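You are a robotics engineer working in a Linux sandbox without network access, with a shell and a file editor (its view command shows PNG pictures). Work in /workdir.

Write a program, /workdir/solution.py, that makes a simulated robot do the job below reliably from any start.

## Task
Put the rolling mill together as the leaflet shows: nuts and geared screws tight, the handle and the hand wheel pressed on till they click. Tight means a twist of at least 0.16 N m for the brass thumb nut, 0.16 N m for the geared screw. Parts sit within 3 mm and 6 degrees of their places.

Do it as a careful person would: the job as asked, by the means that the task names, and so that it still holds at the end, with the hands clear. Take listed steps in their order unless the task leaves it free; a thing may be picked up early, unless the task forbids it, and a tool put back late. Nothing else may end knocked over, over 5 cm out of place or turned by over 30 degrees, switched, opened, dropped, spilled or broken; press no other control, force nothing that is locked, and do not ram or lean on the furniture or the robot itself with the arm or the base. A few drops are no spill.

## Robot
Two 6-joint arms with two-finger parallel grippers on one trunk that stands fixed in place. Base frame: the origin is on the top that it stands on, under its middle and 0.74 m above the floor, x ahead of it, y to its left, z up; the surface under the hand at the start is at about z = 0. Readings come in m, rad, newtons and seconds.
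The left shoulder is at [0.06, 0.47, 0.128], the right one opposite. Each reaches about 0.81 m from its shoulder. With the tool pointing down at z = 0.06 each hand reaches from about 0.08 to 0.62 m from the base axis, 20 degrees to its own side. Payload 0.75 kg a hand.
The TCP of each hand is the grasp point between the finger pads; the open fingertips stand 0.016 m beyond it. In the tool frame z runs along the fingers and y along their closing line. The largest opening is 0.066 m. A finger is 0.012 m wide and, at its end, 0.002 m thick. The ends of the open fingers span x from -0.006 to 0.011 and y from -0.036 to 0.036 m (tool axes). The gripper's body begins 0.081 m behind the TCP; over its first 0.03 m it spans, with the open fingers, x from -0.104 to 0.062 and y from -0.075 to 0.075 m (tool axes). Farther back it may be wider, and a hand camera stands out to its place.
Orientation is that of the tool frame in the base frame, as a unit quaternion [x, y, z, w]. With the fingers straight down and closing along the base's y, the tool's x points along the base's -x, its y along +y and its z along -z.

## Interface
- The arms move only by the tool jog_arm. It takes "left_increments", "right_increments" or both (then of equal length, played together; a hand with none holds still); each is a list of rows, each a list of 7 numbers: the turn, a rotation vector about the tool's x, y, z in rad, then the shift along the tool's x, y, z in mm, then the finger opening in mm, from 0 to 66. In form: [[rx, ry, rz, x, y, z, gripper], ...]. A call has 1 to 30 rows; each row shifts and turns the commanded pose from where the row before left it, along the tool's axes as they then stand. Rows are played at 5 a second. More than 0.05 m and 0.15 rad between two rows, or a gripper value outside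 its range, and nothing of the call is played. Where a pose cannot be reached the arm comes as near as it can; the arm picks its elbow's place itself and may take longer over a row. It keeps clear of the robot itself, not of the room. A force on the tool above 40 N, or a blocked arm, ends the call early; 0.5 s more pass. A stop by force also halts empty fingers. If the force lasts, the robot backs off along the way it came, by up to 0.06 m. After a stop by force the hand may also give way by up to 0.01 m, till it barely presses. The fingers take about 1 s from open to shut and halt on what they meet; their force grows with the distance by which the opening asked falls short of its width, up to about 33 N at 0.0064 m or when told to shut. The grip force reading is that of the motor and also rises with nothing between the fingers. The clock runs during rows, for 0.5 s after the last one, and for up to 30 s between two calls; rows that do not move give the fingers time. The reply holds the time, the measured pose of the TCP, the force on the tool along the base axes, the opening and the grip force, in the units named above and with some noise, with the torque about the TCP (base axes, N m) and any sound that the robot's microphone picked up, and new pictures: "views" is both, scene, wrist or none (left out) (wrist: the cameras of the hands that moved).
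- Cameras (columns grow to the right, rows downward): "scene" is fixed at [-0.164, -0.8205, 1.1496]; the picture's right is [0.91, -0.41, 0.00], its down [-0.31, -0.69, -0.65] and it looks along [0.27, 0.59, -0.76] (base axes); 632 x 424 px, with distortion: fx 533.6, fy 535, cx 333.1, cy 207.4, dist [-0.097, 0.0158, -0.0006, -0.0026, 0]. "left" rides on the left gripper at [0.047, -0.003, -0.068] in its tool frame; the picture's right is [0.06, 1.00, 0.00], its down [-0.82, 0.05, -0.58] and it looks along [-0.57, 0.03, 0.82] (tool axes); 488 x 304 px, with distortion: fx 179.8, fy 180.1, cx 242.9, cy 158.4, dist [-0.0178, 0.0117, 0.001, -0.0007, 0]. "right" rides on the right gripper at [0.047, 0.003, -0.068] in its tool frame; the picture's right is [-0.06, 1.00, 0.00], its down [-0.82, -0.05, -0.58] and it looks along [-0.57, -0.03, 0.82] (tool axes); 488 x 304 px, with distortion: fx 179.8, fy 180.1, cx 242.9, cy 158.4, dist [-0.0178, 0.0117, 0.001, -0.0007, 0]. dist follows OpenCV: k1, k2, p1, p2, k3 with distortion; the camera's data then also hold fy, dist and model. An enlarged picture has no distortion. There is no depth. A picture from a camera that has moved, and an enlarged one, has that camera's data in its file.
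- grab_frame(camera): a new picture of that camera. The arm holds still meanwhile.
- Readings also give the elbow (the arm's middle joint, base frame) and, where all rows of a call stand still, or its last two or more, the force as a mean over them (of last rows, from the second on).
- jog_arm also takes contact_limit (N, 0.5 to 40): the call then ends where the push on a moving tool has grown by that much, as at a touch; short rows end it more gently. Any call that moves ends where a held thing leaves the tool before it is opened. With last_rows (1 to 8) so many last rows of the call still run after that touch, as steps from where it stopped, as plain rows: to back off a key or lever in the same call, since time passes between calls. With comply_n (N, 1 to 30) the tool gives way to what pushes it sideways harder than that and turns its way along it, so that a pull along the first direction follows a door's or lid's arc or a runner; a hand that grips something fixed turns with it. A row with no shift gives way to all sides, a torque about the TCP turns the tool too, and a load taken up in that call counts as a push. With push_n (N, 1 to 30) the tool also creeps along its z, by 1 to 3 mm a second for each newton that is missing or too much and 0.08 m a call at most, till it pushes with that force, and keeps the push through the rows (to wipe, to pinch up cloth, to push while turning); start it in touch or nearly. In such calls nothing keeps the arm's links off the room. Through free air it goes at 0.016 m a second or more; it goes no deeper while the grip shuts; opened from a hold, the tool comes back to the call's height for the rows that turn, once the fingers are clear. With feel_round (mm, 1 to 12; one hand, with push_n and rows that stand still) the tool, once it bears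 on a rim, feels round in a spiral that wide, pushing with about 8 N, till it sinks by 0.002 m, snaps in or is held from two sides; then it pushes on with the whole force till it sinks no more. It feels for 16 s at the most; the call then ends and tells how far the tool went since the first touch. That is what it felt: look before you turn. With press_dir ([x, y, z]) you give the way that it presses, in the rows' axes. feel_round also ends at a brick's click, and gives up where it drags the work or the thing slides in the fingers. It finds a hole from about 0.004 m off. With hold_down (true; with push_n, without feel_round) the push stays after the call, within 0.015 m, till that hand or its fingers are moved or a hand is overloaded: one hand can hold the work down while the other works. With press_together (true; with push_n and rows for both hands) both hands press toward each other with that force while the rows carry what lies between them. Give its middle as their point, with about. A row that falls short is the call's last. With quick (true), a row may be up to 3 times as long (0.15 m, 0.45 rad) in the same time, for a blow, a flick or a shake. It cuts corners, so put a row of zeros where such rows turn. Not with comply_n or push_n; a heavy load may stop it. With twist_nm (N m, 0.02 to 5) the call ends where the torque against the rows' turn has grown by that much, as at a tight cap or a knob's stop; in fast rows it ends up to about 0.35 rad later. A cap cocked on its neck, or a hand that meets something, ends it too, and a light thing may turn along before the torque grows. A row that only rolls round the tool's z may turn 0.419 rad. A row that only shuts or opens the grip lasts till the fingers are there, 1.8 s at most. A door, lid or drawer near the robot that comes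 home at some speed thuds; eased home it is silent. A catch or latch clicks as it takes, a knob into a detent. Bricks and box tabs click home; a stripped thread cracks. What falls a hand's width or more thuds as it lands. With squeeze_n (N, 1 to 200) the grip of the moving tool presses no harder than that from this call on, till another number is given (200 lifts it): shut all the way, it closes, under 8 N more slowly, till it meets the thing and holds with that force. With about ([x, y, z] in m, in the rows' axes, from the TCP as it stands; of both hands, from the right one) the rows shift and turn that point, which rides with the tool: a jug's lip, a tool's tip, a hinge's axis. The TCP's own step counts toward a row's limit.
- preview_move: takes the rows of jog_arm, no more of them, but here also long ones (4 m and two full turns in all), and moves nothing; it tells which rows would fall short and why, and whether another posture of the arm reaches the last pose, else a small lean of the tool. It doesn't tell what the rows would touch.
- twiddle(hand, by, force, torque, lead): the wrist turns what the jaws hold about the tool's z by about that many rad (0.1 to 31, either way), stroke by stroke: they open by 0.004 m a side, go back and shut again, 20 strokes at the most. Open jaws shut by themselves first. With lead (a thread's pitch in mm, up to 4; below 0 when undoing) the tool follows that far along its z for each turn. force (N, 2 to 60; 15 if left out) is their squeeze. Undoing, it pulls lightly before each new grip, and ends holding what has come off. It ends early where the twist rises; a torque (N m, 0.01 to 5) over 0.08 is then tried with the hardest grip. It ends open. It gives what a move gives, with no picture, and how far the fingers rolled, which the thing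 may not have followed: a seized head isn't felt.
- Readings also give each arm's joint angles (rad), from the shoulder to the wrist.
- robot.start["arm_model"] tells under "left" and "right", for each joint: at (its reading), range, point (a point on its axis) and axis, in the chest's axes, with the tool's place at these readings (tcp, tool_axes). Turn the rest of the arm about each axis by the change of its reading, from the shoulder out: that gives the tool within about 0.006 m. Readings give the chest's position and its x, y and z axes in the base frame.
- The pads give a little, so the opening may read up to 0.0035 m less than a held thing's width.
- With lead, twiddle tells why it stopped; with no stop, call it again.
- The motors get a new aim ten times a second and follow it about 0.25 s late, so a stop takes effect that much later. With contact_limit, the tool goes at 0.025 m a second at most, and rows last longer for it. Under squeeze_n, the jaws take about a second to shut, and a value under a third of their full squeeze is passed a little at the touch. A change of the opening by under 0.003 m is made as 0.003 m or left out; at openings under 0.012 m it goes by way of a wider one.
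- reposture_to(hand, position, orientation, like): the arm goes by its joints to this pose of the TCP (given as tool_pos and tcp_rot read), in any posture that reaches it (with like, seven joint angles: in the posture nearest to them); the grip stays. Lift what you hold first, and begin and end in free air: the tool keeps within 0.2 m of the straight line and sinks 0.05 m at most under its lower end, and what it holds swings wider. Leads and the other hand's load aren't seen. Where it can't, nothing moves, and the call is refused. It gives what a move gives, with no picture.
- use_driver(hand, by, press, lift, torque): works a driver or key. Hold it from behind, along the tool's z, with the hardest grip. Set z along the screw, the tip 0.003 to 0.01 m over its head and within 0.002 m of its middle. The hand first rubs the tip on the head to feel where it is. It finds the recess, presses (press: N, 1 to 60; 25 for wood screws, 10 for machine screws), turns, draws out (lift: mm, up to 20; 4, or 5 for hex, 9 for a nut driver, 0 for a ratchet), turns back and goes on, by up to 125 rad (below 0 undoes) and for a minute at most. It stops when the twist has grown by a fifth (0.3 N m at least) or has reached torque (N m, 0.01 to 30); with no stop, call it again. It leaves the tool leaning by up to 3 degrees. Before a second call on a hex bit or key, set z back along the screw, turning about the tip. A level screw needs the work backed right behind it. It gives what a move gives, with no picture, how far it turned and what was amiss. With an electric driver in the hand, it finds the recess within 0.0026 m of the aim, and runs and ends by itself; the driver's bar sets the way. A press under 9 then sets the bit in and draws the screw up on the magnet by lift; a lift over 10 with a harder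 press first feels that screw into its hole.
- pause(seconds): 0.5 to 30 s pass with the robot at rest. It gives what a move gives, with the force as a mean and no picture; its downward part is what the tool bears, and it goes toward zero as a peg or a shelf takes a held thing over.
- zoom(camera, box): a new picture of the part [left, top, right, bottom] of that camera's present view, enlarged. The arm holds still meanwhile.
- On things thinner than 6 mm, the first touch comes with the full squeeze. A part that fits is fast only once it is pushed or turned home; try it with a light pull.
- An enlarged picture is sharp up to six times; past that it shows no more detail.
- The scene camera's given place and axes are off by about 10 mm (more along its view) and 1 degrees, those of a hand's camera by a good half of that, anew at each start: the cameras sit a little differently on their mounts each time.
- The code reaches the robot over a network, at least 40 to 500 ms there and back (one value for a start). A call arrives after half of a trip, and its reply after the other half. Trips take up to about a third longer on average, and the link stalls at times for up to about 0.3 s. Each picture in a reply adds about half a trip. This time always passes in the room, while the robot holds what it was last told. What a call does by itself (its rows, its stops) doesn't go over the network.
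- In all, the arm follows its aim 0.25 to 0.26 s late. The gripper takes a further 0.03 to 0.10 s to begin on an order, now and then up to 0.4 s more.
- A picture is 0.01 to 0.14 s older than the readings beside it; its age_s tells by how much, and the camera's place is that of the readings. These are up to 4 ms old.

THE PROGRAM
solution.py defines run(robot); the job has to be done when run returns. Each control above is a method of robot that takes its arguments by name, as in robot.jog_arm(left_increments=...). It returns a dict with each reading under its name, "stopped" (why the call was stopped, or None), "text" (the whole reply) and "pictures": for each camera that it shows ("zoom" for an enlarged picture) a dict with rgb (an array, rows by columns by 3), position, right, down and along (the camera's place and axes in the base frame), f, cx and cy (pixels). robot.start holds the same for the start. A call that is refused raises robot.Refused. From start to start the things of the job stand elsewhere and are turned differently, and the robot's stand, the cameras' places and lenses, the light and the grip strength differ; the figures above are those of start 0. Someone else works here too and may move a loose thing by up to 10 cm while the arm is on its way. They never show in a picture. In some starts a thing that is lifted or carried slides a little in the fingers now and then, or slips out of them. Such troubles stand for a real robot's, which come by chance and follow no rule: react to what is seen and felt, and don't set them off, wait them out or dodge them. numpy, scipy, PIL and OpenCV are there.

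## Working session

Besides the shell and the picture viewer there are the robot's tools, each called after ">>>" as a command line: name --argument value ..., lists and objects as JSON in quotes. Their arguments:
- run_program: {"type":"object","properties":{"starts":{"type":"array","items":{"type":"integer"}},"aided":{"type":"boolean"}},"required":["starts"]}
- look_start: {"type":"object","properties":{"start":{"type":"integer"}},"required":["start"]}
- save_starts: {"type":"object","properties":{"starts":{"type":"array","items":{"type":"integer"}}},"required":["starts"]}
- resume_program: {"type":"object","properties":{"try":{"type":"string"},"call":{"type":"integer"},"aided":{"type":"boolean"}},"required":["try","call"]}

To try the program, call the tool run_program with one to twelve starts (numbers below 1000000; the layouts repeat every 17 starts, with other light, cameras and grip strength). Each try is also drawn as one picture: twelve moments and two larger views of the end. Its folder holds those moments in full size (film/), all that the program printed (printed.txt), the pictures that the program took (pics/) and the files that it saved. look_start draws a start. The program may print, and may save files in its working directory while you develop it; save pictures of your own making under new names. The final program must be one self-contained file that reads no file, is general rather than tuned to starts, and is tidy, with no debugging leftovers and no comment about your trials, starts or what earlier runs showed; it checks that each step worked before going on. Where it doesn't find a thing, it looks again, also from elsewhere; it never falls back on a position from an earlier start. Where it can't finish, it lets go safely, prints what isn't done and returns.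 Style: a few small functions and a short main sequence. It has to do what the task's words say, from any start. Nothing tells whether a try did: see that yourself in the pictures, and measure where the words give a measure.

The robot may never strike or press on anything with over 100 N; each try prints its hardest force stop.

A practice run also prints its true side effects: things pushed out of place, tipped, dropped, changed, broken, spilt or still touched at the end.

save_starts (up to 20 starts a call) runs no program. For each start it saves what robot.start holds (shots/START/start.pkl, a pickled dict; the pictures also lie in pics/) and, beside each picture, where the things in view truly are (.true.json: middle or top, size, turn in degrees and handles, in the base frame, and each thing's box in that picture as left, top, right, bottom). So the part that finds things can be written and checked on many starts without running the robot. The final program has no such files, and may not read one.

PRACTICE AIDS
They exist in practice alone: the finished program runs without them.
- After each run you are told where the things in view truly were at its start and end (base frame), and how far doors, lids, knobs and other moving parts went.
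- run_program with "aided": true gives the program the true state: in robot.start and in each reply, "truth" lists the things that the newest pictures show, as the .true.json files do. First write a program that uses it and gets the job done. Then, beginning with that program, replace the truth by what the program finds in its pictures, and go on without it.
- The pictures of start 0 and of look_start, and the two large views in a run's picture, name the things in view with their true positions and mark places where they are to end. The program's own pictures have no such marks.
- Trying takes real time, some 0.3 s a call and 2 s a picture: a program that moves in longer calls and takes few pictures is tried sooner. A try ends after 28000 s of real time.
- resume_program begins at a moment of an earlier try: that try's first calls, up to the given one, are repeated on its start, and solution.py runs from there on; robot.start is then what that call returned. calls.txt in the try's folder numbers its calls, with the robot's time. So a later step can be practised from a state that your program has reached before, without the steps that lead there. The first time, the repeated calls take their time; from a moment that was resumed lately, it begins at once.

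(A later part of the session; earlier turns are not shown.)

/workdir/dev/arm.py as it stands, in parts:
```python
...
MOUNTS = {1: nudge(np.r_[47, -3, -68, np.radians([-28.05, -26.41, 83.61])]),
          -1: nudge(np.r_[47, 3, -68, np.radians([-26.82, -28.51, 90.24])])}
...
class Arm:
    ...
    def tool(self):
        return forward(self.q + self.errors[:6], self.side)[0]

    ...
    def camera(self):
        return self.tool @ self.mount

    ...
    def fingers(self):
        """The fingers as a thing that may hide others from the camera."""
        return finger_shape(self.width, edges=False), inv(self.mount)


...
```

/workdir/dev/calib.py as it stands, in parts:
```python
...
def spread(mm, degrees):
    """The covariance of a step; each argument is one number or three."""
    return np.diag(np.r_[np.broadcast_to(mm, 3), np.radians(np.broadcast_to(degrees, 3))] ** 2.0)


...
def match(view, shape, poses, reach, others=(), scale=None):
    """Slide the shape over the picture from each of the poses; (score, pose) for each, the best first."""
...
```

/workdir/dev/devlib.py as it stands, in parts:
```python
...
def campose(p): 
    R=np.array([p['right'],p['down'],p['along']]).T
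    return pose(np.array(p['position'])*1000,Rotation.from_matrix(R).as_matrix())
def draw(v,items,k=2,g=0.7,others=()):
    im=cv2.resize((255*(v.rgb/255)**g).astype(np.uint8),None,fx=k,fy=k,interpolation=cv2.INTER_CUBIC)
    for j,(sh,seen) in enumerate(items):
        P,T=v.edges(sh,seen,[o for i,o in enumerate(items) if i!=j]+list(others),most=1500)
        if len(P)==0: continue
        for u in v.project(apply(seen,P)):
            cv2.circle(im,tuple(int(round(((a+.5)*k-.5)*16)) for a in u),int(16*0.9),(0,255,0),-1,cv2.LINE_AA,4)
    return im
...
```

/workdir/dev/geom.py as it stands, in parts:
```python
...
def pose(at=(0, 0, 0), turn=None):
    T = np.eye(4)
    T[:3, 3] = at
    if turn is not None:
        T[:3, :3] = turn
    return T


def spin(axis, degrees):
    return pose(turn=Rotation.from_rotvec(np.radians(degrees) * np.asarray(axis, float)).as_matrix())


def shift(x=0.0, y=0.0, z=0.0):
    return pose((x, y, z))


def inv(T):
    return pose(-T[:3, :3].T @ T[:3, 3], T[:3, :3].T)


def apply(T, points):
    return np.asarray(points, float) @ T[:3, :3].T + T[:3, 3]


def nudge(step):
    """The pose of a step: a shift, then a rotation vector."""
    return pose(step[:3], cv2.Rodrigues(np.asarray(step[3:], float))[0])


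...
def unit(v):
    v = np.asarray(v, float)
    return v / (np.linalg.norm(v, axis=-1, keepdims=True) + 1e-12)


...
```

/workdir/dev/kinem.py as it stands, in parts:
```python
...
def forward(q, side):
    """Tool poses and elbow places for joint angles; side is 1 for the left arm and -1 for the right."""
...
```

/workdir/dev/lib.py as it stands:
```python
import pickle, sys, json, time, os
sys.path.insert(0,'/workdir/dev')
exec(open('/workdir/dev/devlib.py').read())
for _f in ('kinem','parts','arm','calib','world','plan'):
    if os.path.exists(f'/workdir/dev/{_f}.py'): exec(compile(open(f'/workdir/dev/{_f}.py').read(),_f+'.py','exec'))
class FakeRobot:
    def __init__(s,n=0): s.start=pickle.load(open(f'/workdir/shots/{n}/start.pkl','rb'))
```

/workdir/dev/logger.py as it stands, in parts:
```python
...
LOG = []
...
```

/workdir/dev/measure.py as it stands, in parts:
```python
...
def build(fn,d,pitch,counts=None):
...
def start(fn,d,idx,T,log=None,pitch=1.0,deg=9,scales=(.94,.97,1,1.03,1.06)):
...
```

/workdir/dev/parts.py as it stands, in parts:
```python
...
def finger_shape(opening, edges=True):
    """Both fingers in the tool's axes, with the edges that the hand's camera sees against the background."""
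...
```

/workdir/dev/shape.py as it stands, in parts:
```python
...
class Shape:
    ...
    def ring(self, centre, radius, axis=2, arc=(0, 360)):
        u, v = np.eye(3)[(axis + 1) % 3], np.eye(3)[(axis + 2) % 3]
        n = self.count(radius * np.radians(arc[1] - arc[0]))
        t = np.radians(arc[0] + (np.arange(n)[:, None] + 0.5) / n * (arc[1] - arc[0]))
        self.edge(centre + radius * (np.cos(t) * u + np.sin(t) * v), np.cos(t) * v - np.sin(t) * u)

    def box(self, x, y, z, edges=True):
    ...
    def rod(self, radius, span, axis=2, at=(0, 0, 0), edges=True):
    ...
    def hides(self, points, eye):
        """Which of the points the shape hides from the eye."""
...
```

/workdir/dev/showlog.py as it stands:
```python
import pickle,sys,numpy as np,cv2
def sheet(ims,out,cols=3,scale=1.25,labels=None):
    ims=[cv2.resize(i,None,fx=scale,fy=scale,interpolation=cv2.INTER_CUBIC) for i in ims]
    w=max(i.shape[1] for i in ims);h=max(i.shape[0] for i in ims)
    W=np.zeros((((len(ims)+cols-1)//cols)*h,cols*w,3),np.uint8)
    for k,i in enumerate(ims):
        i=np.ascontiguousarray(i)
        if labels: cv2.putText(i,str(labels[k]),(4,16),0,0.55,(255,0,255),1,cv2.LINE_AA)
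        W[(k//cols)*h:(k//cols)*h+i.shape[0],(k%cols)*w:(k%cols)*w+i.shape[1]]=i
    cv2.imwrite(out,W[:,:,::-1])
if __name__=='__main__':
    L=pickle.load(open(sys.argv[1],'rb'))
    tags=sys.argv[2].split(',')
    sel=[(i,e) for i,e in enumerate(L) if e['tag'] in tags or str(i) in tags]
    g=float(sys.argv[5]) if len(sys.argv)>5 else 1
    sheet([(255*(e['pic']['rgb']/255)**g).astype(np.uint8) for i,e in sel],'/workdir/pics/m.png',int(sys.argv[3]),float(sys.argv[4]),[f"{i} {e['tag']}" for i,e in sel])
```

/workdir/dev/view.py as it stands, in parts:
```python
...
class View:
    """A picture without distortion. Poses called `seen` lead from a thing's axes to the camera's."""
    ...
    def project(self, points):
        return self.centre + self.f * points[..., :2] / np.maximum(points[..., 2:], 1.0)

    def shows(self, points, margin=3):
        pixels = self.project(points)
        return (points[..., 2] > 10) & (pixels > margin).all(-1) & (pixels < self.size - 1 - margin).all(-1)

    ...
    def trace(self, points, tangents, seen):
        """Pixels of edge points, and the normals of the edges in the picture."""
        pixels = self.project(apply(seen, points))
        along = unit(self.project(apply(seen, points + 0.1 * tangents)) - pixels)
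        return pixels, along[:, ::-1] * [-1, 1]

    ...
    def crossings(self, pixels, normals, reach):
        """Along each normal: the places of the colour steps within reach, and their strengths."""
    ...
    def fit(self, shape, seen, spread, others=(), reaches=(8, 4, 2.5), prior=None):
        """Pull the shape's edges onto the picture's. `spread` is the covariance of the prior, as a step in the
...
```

View /workdir/pics/m.png

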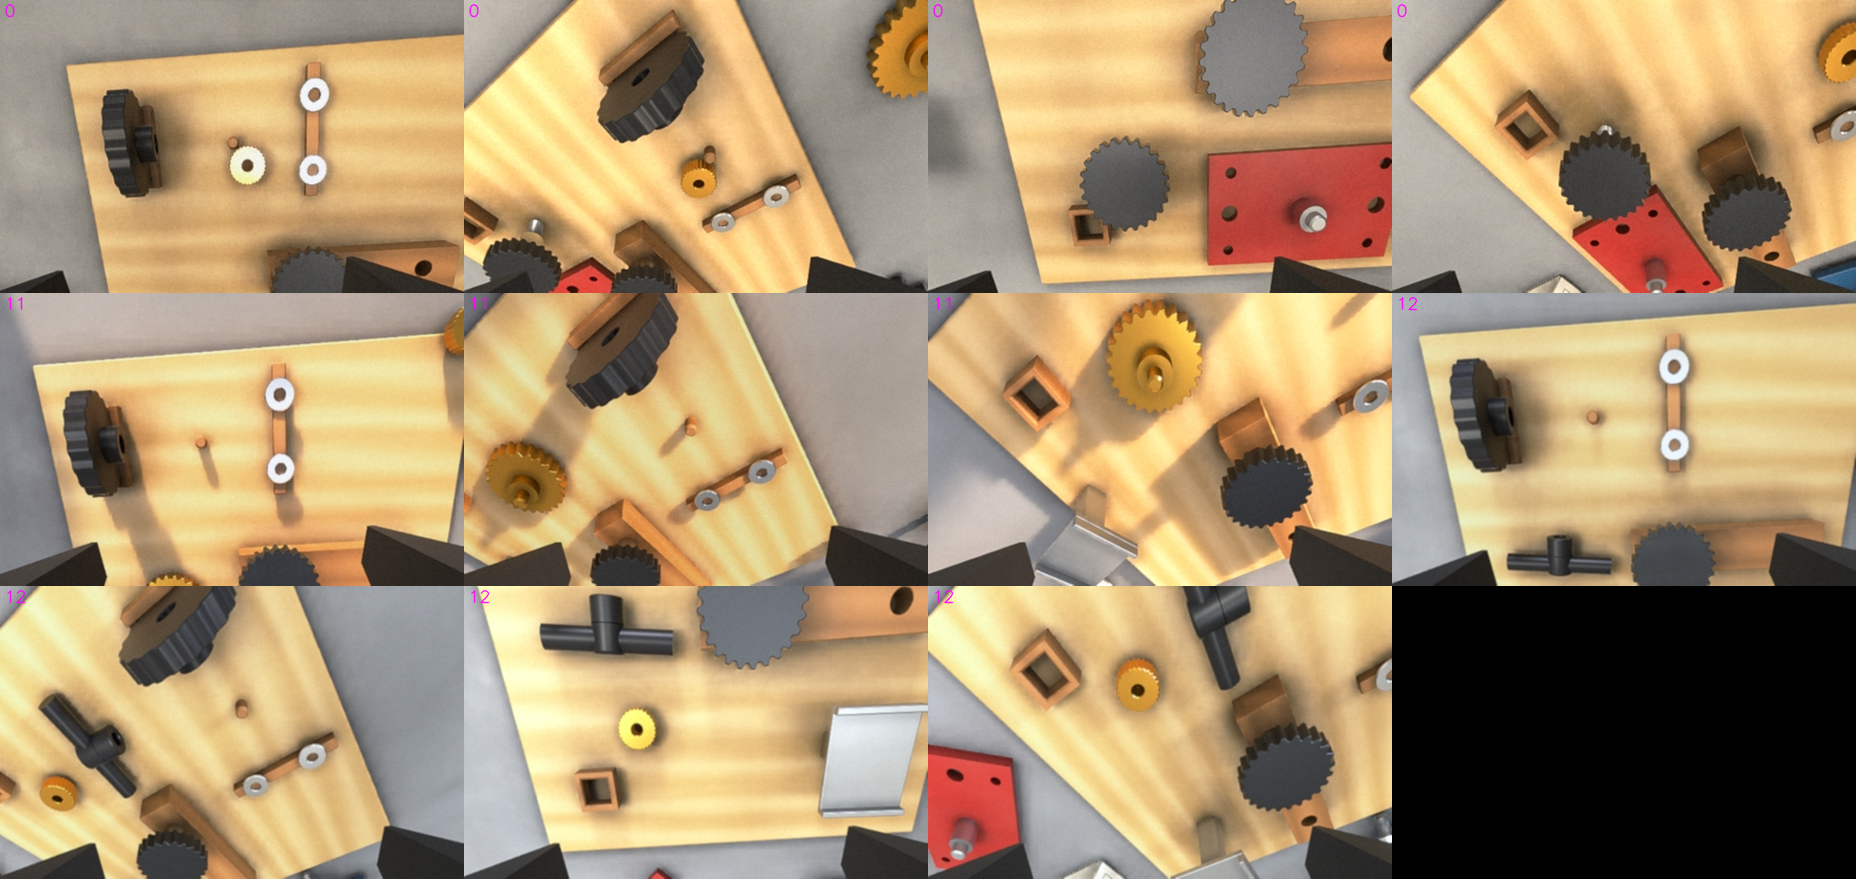

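```bash
cd /workdir/dev; cat >> lib.py <<'E'
import glob
def rundir(n): return sorted(glob.glob(f'/workdir/runs/01[012]_start{n}'))[-1]
def load(n,tags=None,d=None):
    d=d or rundir(n); L=pickle.load(open(d+'/log.pkl','rb')); st=pickle.load(open(d+'/extra.pkl','rb'))['state']
    out=[]
    for e in L:
        if tags and e['tag'] not in tags: continue
        er=st[:12] if e['side']==1 else st[12:24]
        v=View(e['pic']); v.side=e['side']; v.tag=e['tag']; v.mount=MOUNTS[v.side]@nudge(er[6:]); v.tool=forward(e['q']+er[:6],v.side)[0]
        v.camera=v.tool@v.mount; v.fingers=(finger_shape(e['width'],False),inv(v.mount)); out.append(v)
    return out,shift(*st[24:26])@spin(Z,np.degrees(st[26]))
def ortho(v,x,y,z,k=2,T=np.eye(4),grid=20):
    gx,gy=np.meshgrid(np.arange(x[0],x[1],1/k),np.arange(y[0],y[1],1/k),indexing='ij')
    u=v.project(apply(inv(v.camera)@T,np.dstack([gx,gy,np.full_like(gx,z)]))).astype(np.float32)
    im=cv2.remap(v.rgb,u[...,0],u[...,1],cv2.INTER_CUBIC)
    if grid:
        for a in range(int(np.ceil(x[0]/grid))*grid,int(x[1]),grid):
            cv2.putText(im,str(a),(0,int((a-x[0])*k)+4),0,.35,(255,0,255),1)
            for b in range(int(np.ceil(y[0]/grid))*grid,int(y[1]),grid): cv2.circle(im,(int((b-y[0])*k),int((a-x[0])*k)),1,(255,0,255),-1)
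        for b in range(int(np.ceil(y[0]/grid))*grid,int(y[1]),grid): cv2.putText(im,str(b),(int((b-y[0])*k)-12,9),0,.33,(255,0,255),1)
    return im
def truth(n):
    seen={}
    for f in glob.glob(f'/workdir/shots/{n}/pics/*.true.json'):
        for t in json.load(open(f))['things']: seen[t['name'],tuple(t['centre'])]=t
    return list(seen.values())
E
cat > t2.py <<'E'
from lib import *
V,F=load(7,['board','survey'])
R=[v for v in V if v.side==-1]; Lf=[v for v in V if v.side==1]
print([(v.tag,v.camera[:3,3].round()) for v in R+Lf])
ims=[ortho(R[i],(190,500),(-385,-90),9) for i in (6,8,5)]+[ortho(Lf[i],(190,500),(160,460),9) for i in (6,1,5)]
sheet(ims,'../pics/m.png',3,1)
E
python3 t2.py >/dev/null
```

```text
(no output)
```

View /workdir/pics/m.png

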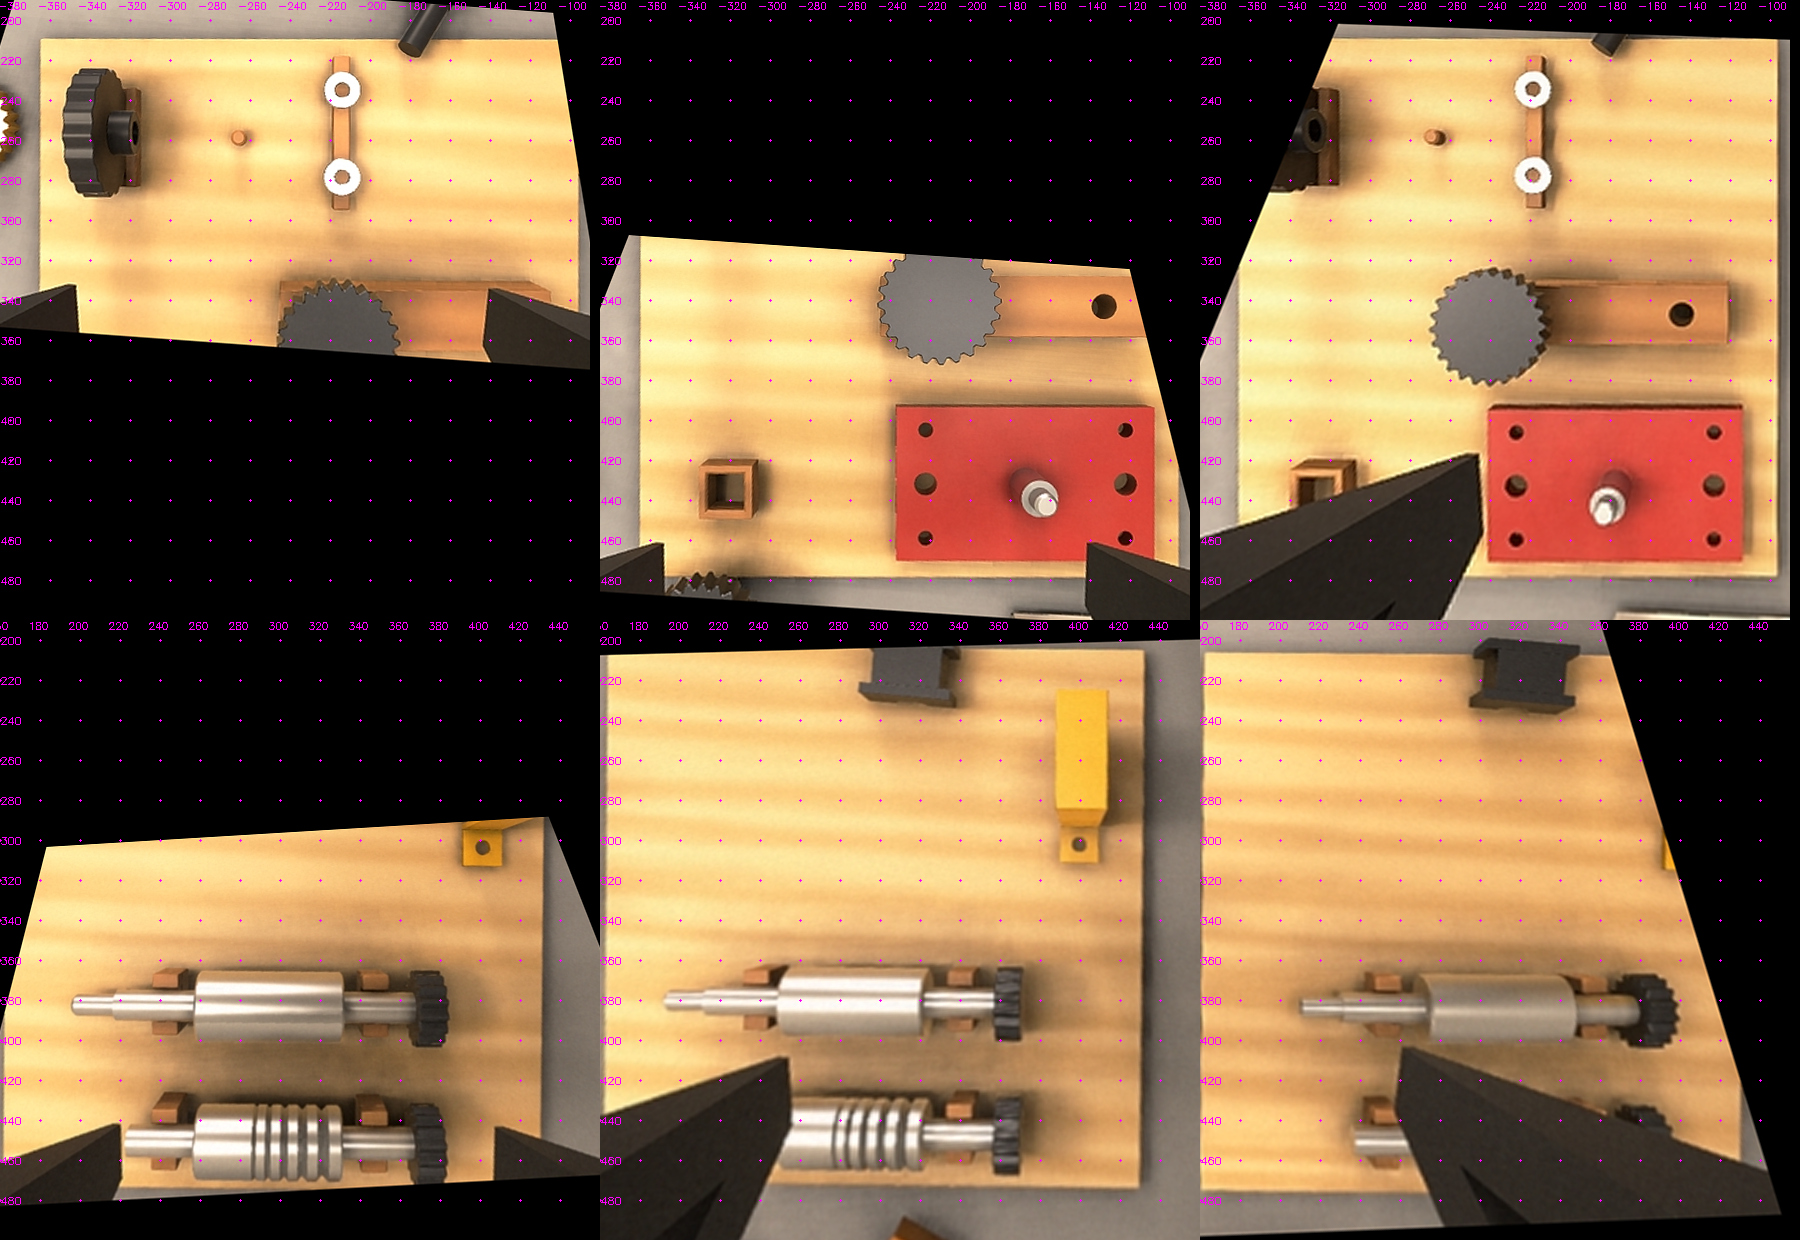

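```bash
cd /workdir; python3 dev/showlog.py runs/005_start0/log.pkl 77,79,81,83,85,51,53,55,47 3 1.2 0.6
```

```text
(no output)
```

View /workdir/pics/m.png

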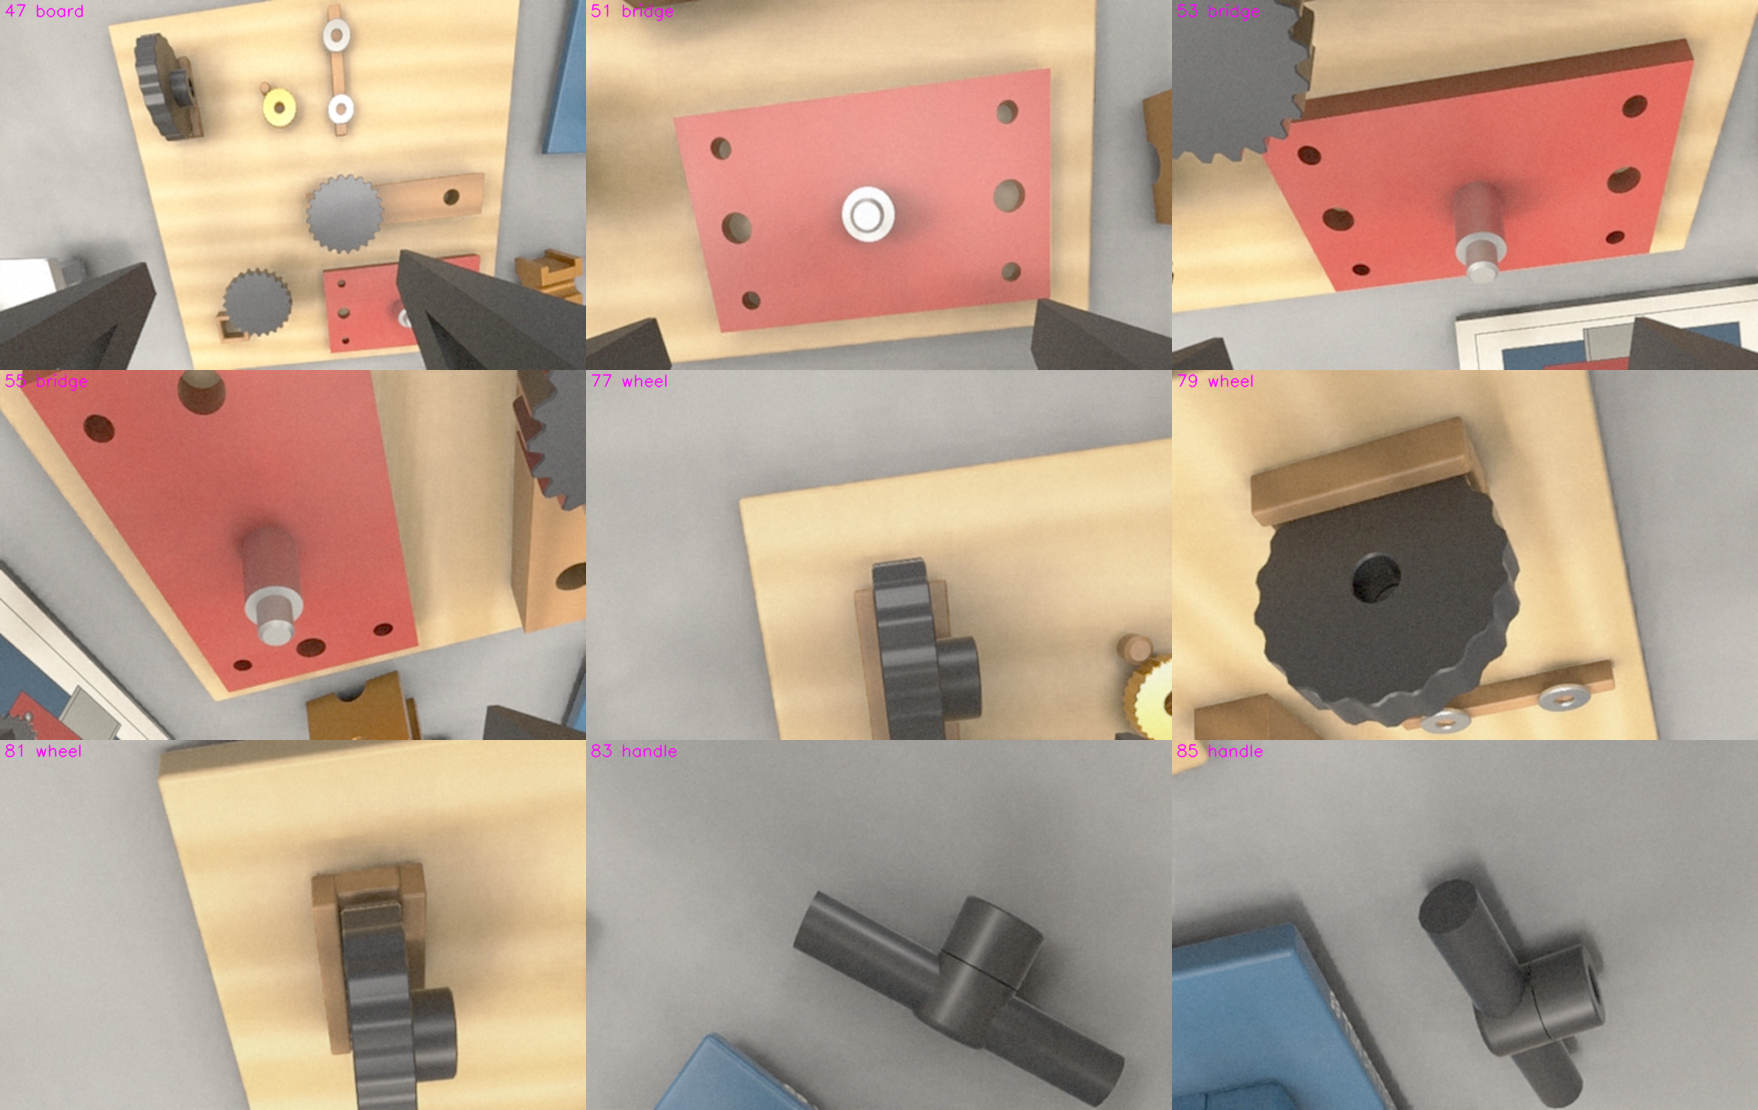

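```bash
cd /workdir/dev; cat > t2.py <<'E'
from lib import *
S={}
for n in range(17):
    for t in truth(n): S.setdefault(t['name'],[]).append((n,t))
for k,v in S.items(): print(k,len(v),v[0][1]['size'], [(n,t['centre'],t['yaw'],t['tilt']) for n,t in v][:4] if 'han' in k or 'screw' in k else '')
E
python3 t2.py; sed -n 1,55p m_rest.py | grep -n -A12 "def bridge"
```

```text
mill frame 17 [0.19, 0.11, 0.146] 
short bronze bearing 34 [0.029, 0.044, 0.022] 
tall bronze bearing 34 [0.029, 0.044, 0.035] 
black pressure block 34 [0.029, 0.044, 0.018] 
plain roller 17 [0.032, 0.032, 0.167] 
grooved roller 17 [0.032, 0.032, 0.141] 
gear guard 17 [0.019, 0.08, 0.097] 
feed table 16 [0.054, 0.044, 0.066] 
red bridge 17 [0.124, 0.074, 0.042] 
mill washer 31 [0.018, 0.017, 0.002] 
brass gear 16 [0.047, 0.047, 0.03] 
brass thumb nut 18 [0.023, 0.022, 0.014] 
geared screw 4 [0.047, 0.047, 0.052] [(2, [0.185, -0.017, 0.026], 179.0, 0), (4, [0.246, -0.458, 0.026], 105.0, 0), (10, [0.519, -0.239, 0.026], -6.0, 0), (13, [0.343, -0.376, 0.026], -176.0, 0)]
13:def bridge(s,d):
14-    s.box((-62,62),(-37,37),(0,d.t)); s.rod(d.r1,(d.t,d.h1)); s.rod(d.r2,(d.h1,d.h2-1))
15-    for a in (-1,1):
16-        s.ring(A([a*d.sx,0,d.t]),d.sr)
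17-        for b in (-1,1): s.ring(A([a*d.px,b*d.py,d.t]),d.pr)
18-def table(s,d):
19-    s.box((-d.l,d.l),(-d.l,d.l),(0,d.z0)); s.box((-d.x,d.x),(d.y0,d.y0+2*d.y),(d.z0,d.z1))
20-    for a in (-1,1): s.box((a*d.x,a*d.xi),(d.y0,d.y0+2*d.y),(d.z1,66))
21-    s.drop_seams()
22-def cog(s,n,r0,r1,z,ph,w0=.3,w1=.14):
23-    c=[]
24-    for k in range(n):
25-        for t,r in ((-w0,r0),(-w1,r1),(w1,r1),(w0,r0)):
```

```bash
cd /workdir/dev; cat > meas2.py <<'E'
"""Parametric fit of a scene with calibrated cameras."""
from lib import *
from scipy.optimize import least_squares
import measure as M
A=np.array
def outline_fixed(s,eye,mask=None):
    P,T=[s.points],[s.tangents]; ok=[np.ones(len(s.points),bool)]
    for line,w,radius in s.barrels:
        out=eye-line[0]-w*((eye-line[0])@w); c0=radius/max(np.linalg.norm(out),1e-6); c=min(c0,.95)
        for side in (-1,1):
            P.append(line+radius*(c*unit(out)+side*np.sqrt(1-c*c)*np.cross(w,unit(out)))); T.append(np.tile(w,(len(line),1))); ok.append(np.full(len(line),c0<.9))
    return np.vstack(P),np.vstack(T),np.concatenate(ok)
def fit2(fn,d,fixed,views,seens,pitch=1.5,reaches=(8,5,3,2,2),name='m',k=1.2,cols=3,sig=3.0,loose=1.0,show=6):
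    d=dict(d); keys=[a for a in d if a not in fixed]; d0=dict(d); S0=list(seens); nv=len(views)
    x=np.r_[[d[a] for a in keys],np.zeros(6*nv)]; sc=A([1,1,1,.003,.003,.003]); nk=len(keys)
    for reach in reaches:
        sh,rec=M.build(fn,d,pitch); obs=[]
        seens=[S0[i]@nudge(x[nk+6*i:nk+6*i+6]*sc) for i in range(nv)]
        for v,S in zip(views,seens):
            eye=inv(S)[:3,3]; P,T,ok=outline_fixed(sh,eye)
            m=ok&v.shows(apply(S,P))&~sh.hides(P,eye)&(np.abs((unit(P-eye)*T).sum(1))<.985)
            if hasattr(v,'fingers'): m&=~v.fingers[0].hides(apply(inv(v.fingers[1])@S,P),inv(v.fingers[1])[:3,3])
            px,n=v.trace(P[m],T[m],S); pl,st=v.crossings(px,n,int(reach)+1)
            votes=st/(1+(pl/(reach*.6))**2)**2; pk=np.arange(len(px)),votes.argmax(1)
            obs.append((m,px+n*pl[pk][:,None],n,np.sqrt(st[pk]),eye))
        def pts(dd):
            s2=M.build(fn,dd,pitch,rec)[0]; return [outline_fixed(s2,o[4])[0][o[0]] for o in obs]
        P0=pts(d); dP=[[(a-b)/.01 for a,b in zip(pts({**d,kk:d[kk]+.01}),P0)] for kk in keys]; x0=x[:nk].copy()
        for it in range(6):
            H=np.zeros((len(x),len(x))); g=np.zeros(len(x)); allr=[]
            for i,(v,o) in enumerate(zip(views,obs)):
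                D=A([q[i] for q in dP]); P=P0[i]+np.tensordot(x[:nk]-x0,D,1); S=S0[i]@nudge(x[nk+6*i:nk+6*i+6]*sc)
                c=apply(S,P); r=((v.project(c)-o[1])*o[2]).sum(1)
                sl=np.c_[o[2],-(o[2]*c[:,:2]).sum(1)/c[:,2]]*v.f/c[:,2:]@S[:3,:3]
                J=np.zeros((len(r),len(x))); J[:,:nk]=(D*sl).sum(2).T; J[:,nk+6*i:nk+6*i+6]=np.c_[sl,np.cross(P,sl)]*sc
                w=o[3]**2/(1+(r/max(.6,reach*.25))**2)*.3; H+=J.T*w@J; g+=J.T*w@r; allr.append(r)
            pr=np.r_[np.full(nk,1/sig**2),np.full(6*nv,1/loose**2)]
            x=x-np.linalg.solve(H+np.diag(pr),g+pr*(x-np.r_[[d0[a] for a in keys],np.zeros(6*nv)]))
        d.update(zip(keys,x))
    seens=[S0[i]@nudge(x[nk+6*i:nk+6*i+6]*sc) for i in range(nv)]
    sd=np.sqrt(np.diag(np.linalg.inv(H+np.diag(pr))))
    print(name,' '.join(f'{a}={d[a]:.1f}'+('?' if sd[j]>.6 else '') for j,a in enumerate(keys)),'med',np.median(np.abs(np.concatenate(allr))).round(2))
    sh=M.build(fn,d,pitch*2)[0]
    sheet([draw(v,[(sh,S)],k) for v,S in list(zip(views,seens))[:show]],f'/workdir/pics/{name}.png',cols,1)
    return d,seens
E
cat > m_board.py <<'E'
from meas2 import *
def right(s,d):
    s.box((-d.h,d.h),(-d.h,d.h),(0,9))
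    s.box((d.rx-d.rl,d.rx+d.rl),(d.ry-d.rw,d.ry+d.rw),(9,d.rz))
    for a in (-1,1): s.rod(9,(d.rz,d.rz+2),at=(d.rx+a*d.wx,d.ry,0)); s.ring(A([d.rx+a*d.wx,d.ry,d.rz+2]),3.9)
    s.rod(d.pr,(9,d.pz),at=(d.px,d.py,0))
    s.box((d.bx-d.bw,d.bx+d.bw),(d.by0,d.by1),(9,d.bz)); s.ring(A([d.bx,d.hy,d.bz]),d.hr)
    s.rod(22.4,(d.sz-11,d.sz),at=(d.bx,d.sy,0))
    s.box((d.kx-d.kw,d.kx+d.kw),(d.ky-d.kw,d.ky+d.kw),(9,d.kz))
    s.box((d.cx-d.cl,d.cx+d.cl),(d.cy0,d.cy1),(9,d.cz))
    s.rod(d.wr,(d.wy0,d.wy1),1,at=(d.cx,0,d.wz)); s.rod(d.ur,(d.wy1,d.uy),1,at=(d.cx,0,d.wz)); s.ring(A([d.cx,d.wy0,d.wz]),d.wh,1); s.ring(A([d.cx,d.uy,d.wz]),d.wh,1)
d=dict(h=135,rx=-87,rl=37,ry=15,rw=3.7,rz=17,wx=21,pr=3.5,pz=19,px=-87,py=-35,bx=2,bw=14,by0=-3,by1=113,bz=29,hy=94,hr=5.5,sz=64,sy=26,kx=88,ky=-90,kw=12.5,kz=24,cx=-87,cl=23,cy0=-102,cy1=-82,cz=22,wr=27,wy0=-97,wy1=-87,wz=40,ur=9,uy=-79,wh=5)
views=[];seens=[]
for n in (7,11,9,14,1):
    V,F=load(n,['board']); T=shift(344,-230)
    sh=M.build(right,d,2)[0]
    for v in V:
        if v.side==-1:
            S=inv(v.camera)@T; S=match(v,sh,[S],25,[v.fingers],2)[0][1]
            S=v.fit(sh,S,spread(3,.7),[v.fingers])[0]; views.append(v); seens.append(S)
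d,seens=fit2(right,d,[],views,seens,reaches=(10,8,6,4,3,2,2),loose=2,show=8,cols=4,k=.95)
E
python3 m_board.py
```

```text
m h=135.3 rx=-87.4 rl=37.6 ry=15.3 rw=3.7 rz=16.4 wx=21.2 pr=3.9 pz=16.9 px=-85.1 py=-34.9 bx=0.2 bw=13.9 by0=-1.5 by1=110.5 bz=30.6 hy=88.4 hr=5.7 sz=61.9 sy=25.8 kx=88.9 ky=-88.3 kw=12.6 kz=23.0 cx=-86.4 cl=23.9 cy0=-101.3 cy1=-84.6 cz=9.9 wr=28.5 wy0=-102.1 wy1=-90.8 wz=37.4 ur=9.6 uy=-80.4 wh=5.1 med 0.36
```

View /workdir/pics/m.png

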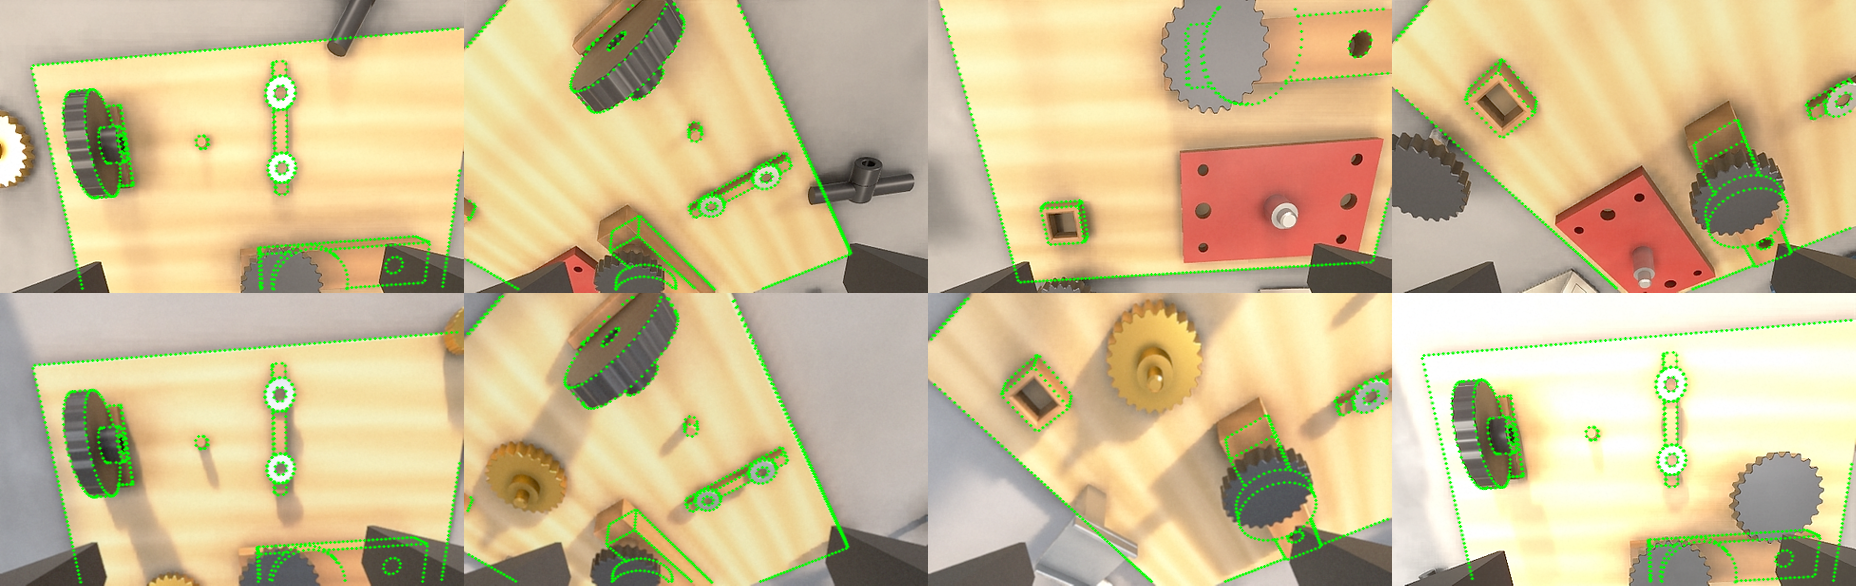

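```bash
cd /workdir/dev; python3 - <<'E'
s=open('m_board.py').read()
s=s.replace("    s.box((d.cx-d.cl,d.cx+d.cl),(d.cy0,d.cy1),(9,d.cz))","    s.box((d.cx-d.cl,d.cx+d.cl),(d.cy0,d.wy0-.5),(9,d.cz)); s.box((d.cx-d.cl,d.cx+d.cl),(d.wy1+.5,d.cy1),(9,d.cz))")
s=s.replace("by0=-3,by1=113,bz=29,hy=94,hr=5.5,sz=64,sy=26","by0=-12,by1=110,bz=31,hy=88,hr=5.5,sz=62,sy=12").replace("bx=2,","bx=0,").replace("cy0=-102,cy1=-82,cz=22,wr=27,wy0=-97,wy1=-87,wz=40,ur=9,uy=-79","cy0=-107,cy1=-86,cz=21,wr=28.5,wy0=-102,wy1=-91,wz=37.4,ur=9.5,uy=-80.4")
s=s.replace("show=8,cols=4,k=.95","show=4,cols=4,k=.95")
s+='''
def left(s,d):
    s.box((-d.h,d.h),(-d.h,d.h),(0,9))
    for x in (d.x1,d.x2):
        for a in (-1,1):
            for b in (-1,1): s.box((x+b*d.ci,x+b*d.co),(d.y+a*d.cy-d.cw,d.y+a*d.cy+d.cw),(9,d.cz))
        s.rod(16,(d.y-32,d.y+32),1,at=(x,0,d.z)); s.rod(7,(d.y+32,d.y+d.g0),1,at=(x,0,d.z)); s.rod(d.gr,(d.y+d.g0,d.y+d.g1),1,at=(x,0,d.z))
    s.rod(7,(d.y-32,d.y-d.j1),1,at=(d.x1,0,d.z)); s.rod(d.sr,(d.y-d.j1,d.y-d.j2),1,at=(d.x1,0,d.z)); s.rod(7,(d.y-32,d.y-d.j3),1,at=(d.x2,0,d.z))
d=dict(h=135,x1=42,x2=104,ci=7.5,co=13,y=0,cy=48,cw=6,cz=32,z=32,g0=65.5,g1=76.5,gr=16.5,j1=71,j2=89.5,sr=5,j3=64)
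views=[];seens=[]
for n in (7,11,9,14,1,4):
    V,F=load(n,['board']); t=[t for t in truth(n) if t['name']=='plain roller'][0]; T=shift(t['centre'][0]*1000,t['centre'][1]*1000)@spin(Z,t['yaw']-180)@shift(-42,6.5)
    sh=M.build(left,d,2)[0]
    for v in V:
        if v.side==1:
            S=inv(v.camera)@T; S=match(v,sh,[S],25,[v.fingers],2)[0][1]
            S=v.fit(sh,S,spread(3,.7),[v.fingers])[0]; views.append(v); seens.append(S)
d,seens=fit2(left,d,[],views,seens,reaches=(8,6,4,3,2,2),loose=2,show=4,cols=4,k=.95,name='m2')
def bridge(s,d):
    s.box((-62,62),(-37,37),(0,d.t)); s.rod(d.r1,(d.t,d.h1)); s.rod(d.r2,(d.h1,d.h2))
    for a in (-1,1):
        s.ring(A([a*d.sx,0,d.t]),d.sr)
        for b in (-1,1): s.ring(A([a*d.px,b*d.py,d.t]),d.pr)
d=dict(t=10,r1=7,h1=32,r2=4,h2=41,sx=48,sr=5,px=48,py=26,pr=3.6)
vs,ss=M.start(bridge,d,(51,53,55),shift(432,-157,9)@spin(Z,-90))
fit2(bridge,d,[],vs,ss,loose=20,cols=4,k=.95,name='m3')
ims=[cv2.imread(f'../pics/{n}.png') for n in ('m','m2','m3')]; cv2.imwrite('../pics/m.png',np.vstack(ims))
'''
open('m_board.py','w').write(s)
E
python3 m_board.py
```

```text
m h=135.0 rx=-87.3 rl=37.5 ry=15.3 rw=3.7 rz=16.4 wx=21.1 pr=3.8 pz=16.9 px=-85.0 py=-34.7 bx=0.1 bw=13.9 by0=-14.8 by1=110.4 bz=30.2 hy=88.4 hr=5.6 sz=64.9 sy=6.8 kx=88.5 ky=-88.1 kw=12.6 kz=22.8 cx=-86.4 cl=25.2 cy0=-107.7 cy1=-84.6 cz=16.3 wr=28.5 wy0=-101.8 wy1=-90.5 wz=37.3 ur=9.6 uy=-80.2 wh=5.2 med 0.33
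m2 h=134.7 x1=39.0 x2=101.1 ci=6.9 co=14.2 y=-0.3 cy=48.1 cw=5.7 cz=32.1 z=31.9 g0=65.7 g1=76.8 gr=17.1 j1=69.9 j2=88.4 sr=4.9 j3=64.0 med 0.29
m3 t=9.7 r1=8.1 h1=31.7 r2=5.0 h2=40.5 sx=48.0 sr=5.3 px=48.1 py=26.0 pr=3.4 med 0.08
```

View /workdir/pics/m.png

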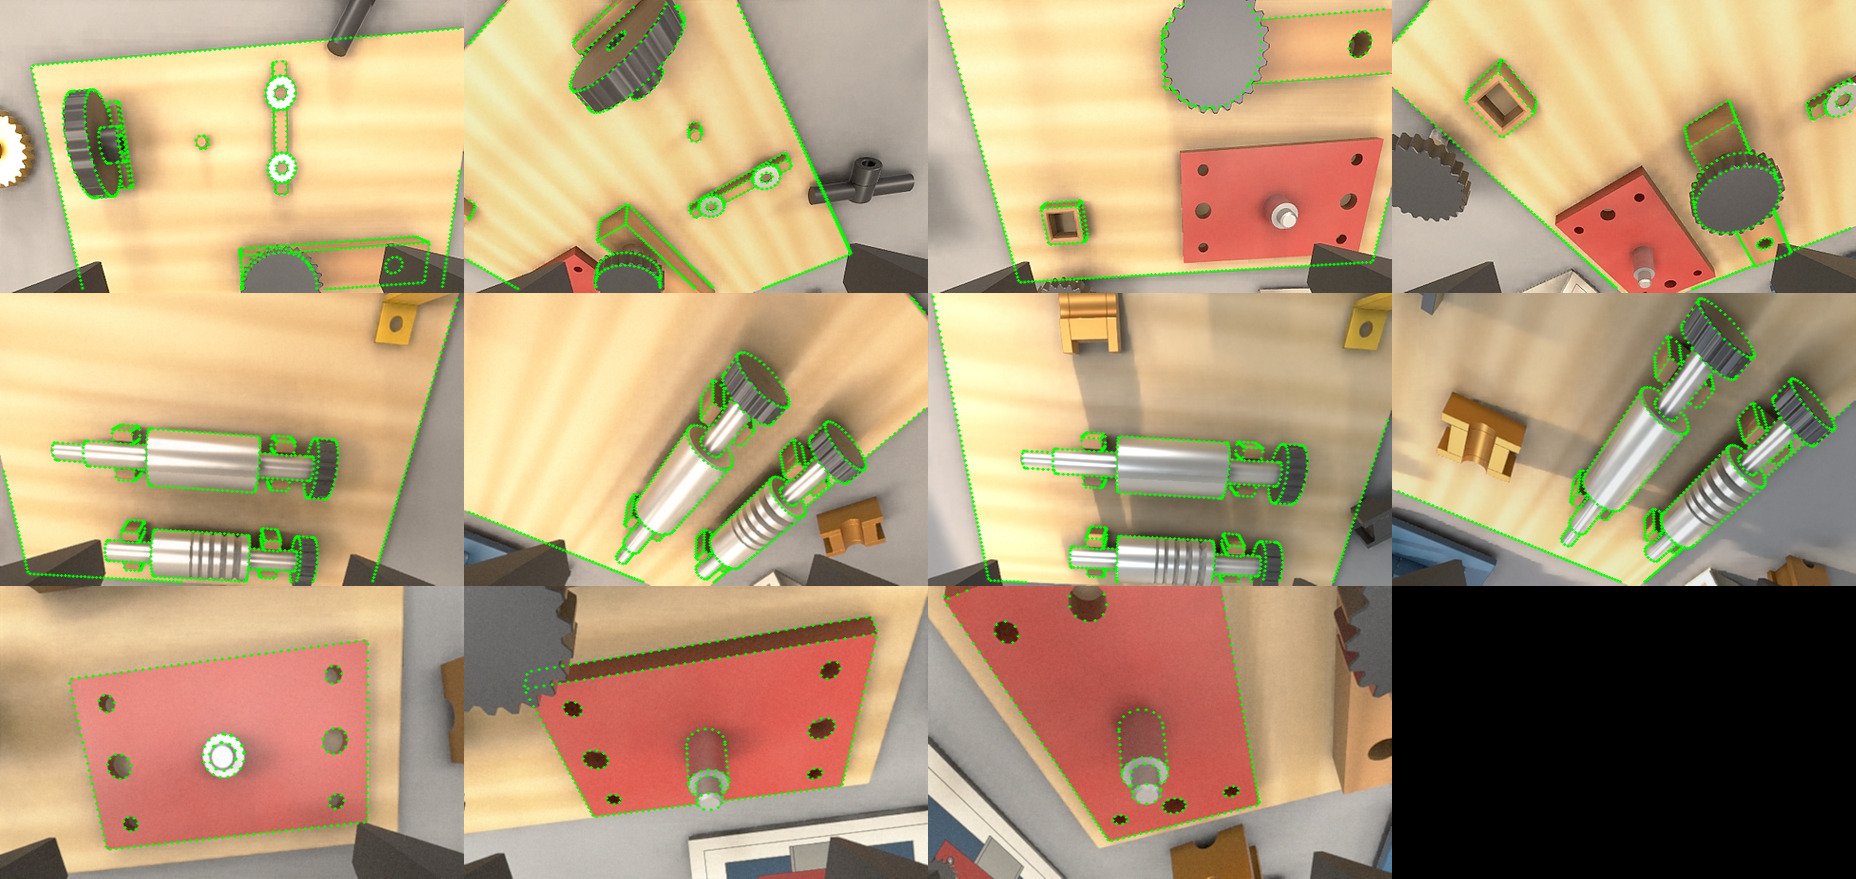

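```bash
cd /workdir/dev; cat > m_han.py <<'E'
from meas2 import *
def handle(s,d):
    s.rod(d.r,(0,d.h)); s.ring(A([0,0,0.]),d.hr)
    for a in (-1,1): s.rod(d.br,(a*6,a*d.l),0,at=(0,0,d.bz))
d=dict(r=8,h=25,hr=4,br=5.7,l=35,bz=18.5)
sh=M.build(handle,d,1)[0]
views=[];seens=[]
for n,near in ((7,(190,-165)),(12,(345,-300))):
    V,F=load(n,['board','survey'])
    for v in V:
        if v.side==1 or not v.shows(apply(inv(v.camera),[(*near,10)]),30).all(): continue
        z=8 if n==7 else 17
        P=[inv(v.camera)@shift(*near,z)@spin(Z,y)@spin(X,90)@shift(z=-15) for y in range(0,360,8)]
        sc,S=match(v,sh,P,40,[v.fingers],1)[0]; S,_,share=v.fit(sh,S,spread(1,2),[v.fingers])
        print(n,v.tag,sc,share,(v.camera@S)[:3,3])
        if share>.55 and sc>.3: views.append(v); seens.append(S)
d,seens=fit2(handle,d,[],views,seens,reaches=(4,3,2,2),loose=1.5,show=4,cols=4,k=.95)
v=View(M.LOG[83]['pic']); C=campose(M.LOG[83]['pic']); r=C[:3,:3]@np.r_[(A([310,235])-v.centre)/v.f,1]; p=C[:3,3]+r*(8-C[2,3])/r[2]
sh=M.build(handle,d,1)[0]; vs=[];ss=[]
for i in (83,85):
    v=View(M.LOG[i]['pic']); C=campose(M.LOG[i]['pic'])
    P=[shift(z=dz)@inv(C)@pose(p)@spin(Z,y)@spin(X,90)@shift(z=-15) for y in range(0,360,6) for dz in (-10,0,10)]
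    S=match(v,sh,P,130,[],4)[0][1]; S=v.fit(sh,S,spread(5,4),reaches=(14,10,6,4))[0]; vs.append(v); ss.append(S)
d,ss=fit2(handle,d,['l'],vs,ss,reaches=(10,8,6,4,3,2),loose=20,cols=4,k=.95,name='m2')
im2=cv2.imread('../pics/m2.png')
L=M.LOG; ims=[(255*(L[i]['pic']['rgb']/255)**.7).astype(np.uint8) for i in (39,41,43,45,63,65,67,69,71,73,75,61)]
sheet(ims,'../pics/m3.png',4,.95)
ims=[cv2.imread(f'../pics/{n}.png') for n in ('m2','m3')]; cv2.imwrite('../pics/m.png',np.vstack([cv2.resize(i,(1856,i.shape[0])) for i in ims]))
E
python3 m_han.py
```

```text
7 survey 0.47777277 0.6501650165016502 [ 177.53 -177.56    7.87]
7 survey 0.54155916 0.7686567164179104 [ 175.72 -179.95    7.73]
7 board 0.4191982 0.6105610561056105 [ 177.58 -177.48    9.05]
12 survey 0.50460845 0.9415807560137457 [ 320.94 -295.76   17.66]
12 survey 0.4909234 0.7209302325581395 [ 320.54 -297.83   15.3 ]
12 board 0.47985977 0.5342019543973942 [ 324.28 -293.85   14.84]
12 board 0.45043153 0.7434944237918215 [ 321.25 -294.95   18.16]
m r=8.5 h=25.5 hr=4.7 br=5.9 l=35.8 bz=18.9 med 0.28
m2 r=8.5 h=25.5 hr=8.1 br=5.9 bz=19.0 med 0.24
```

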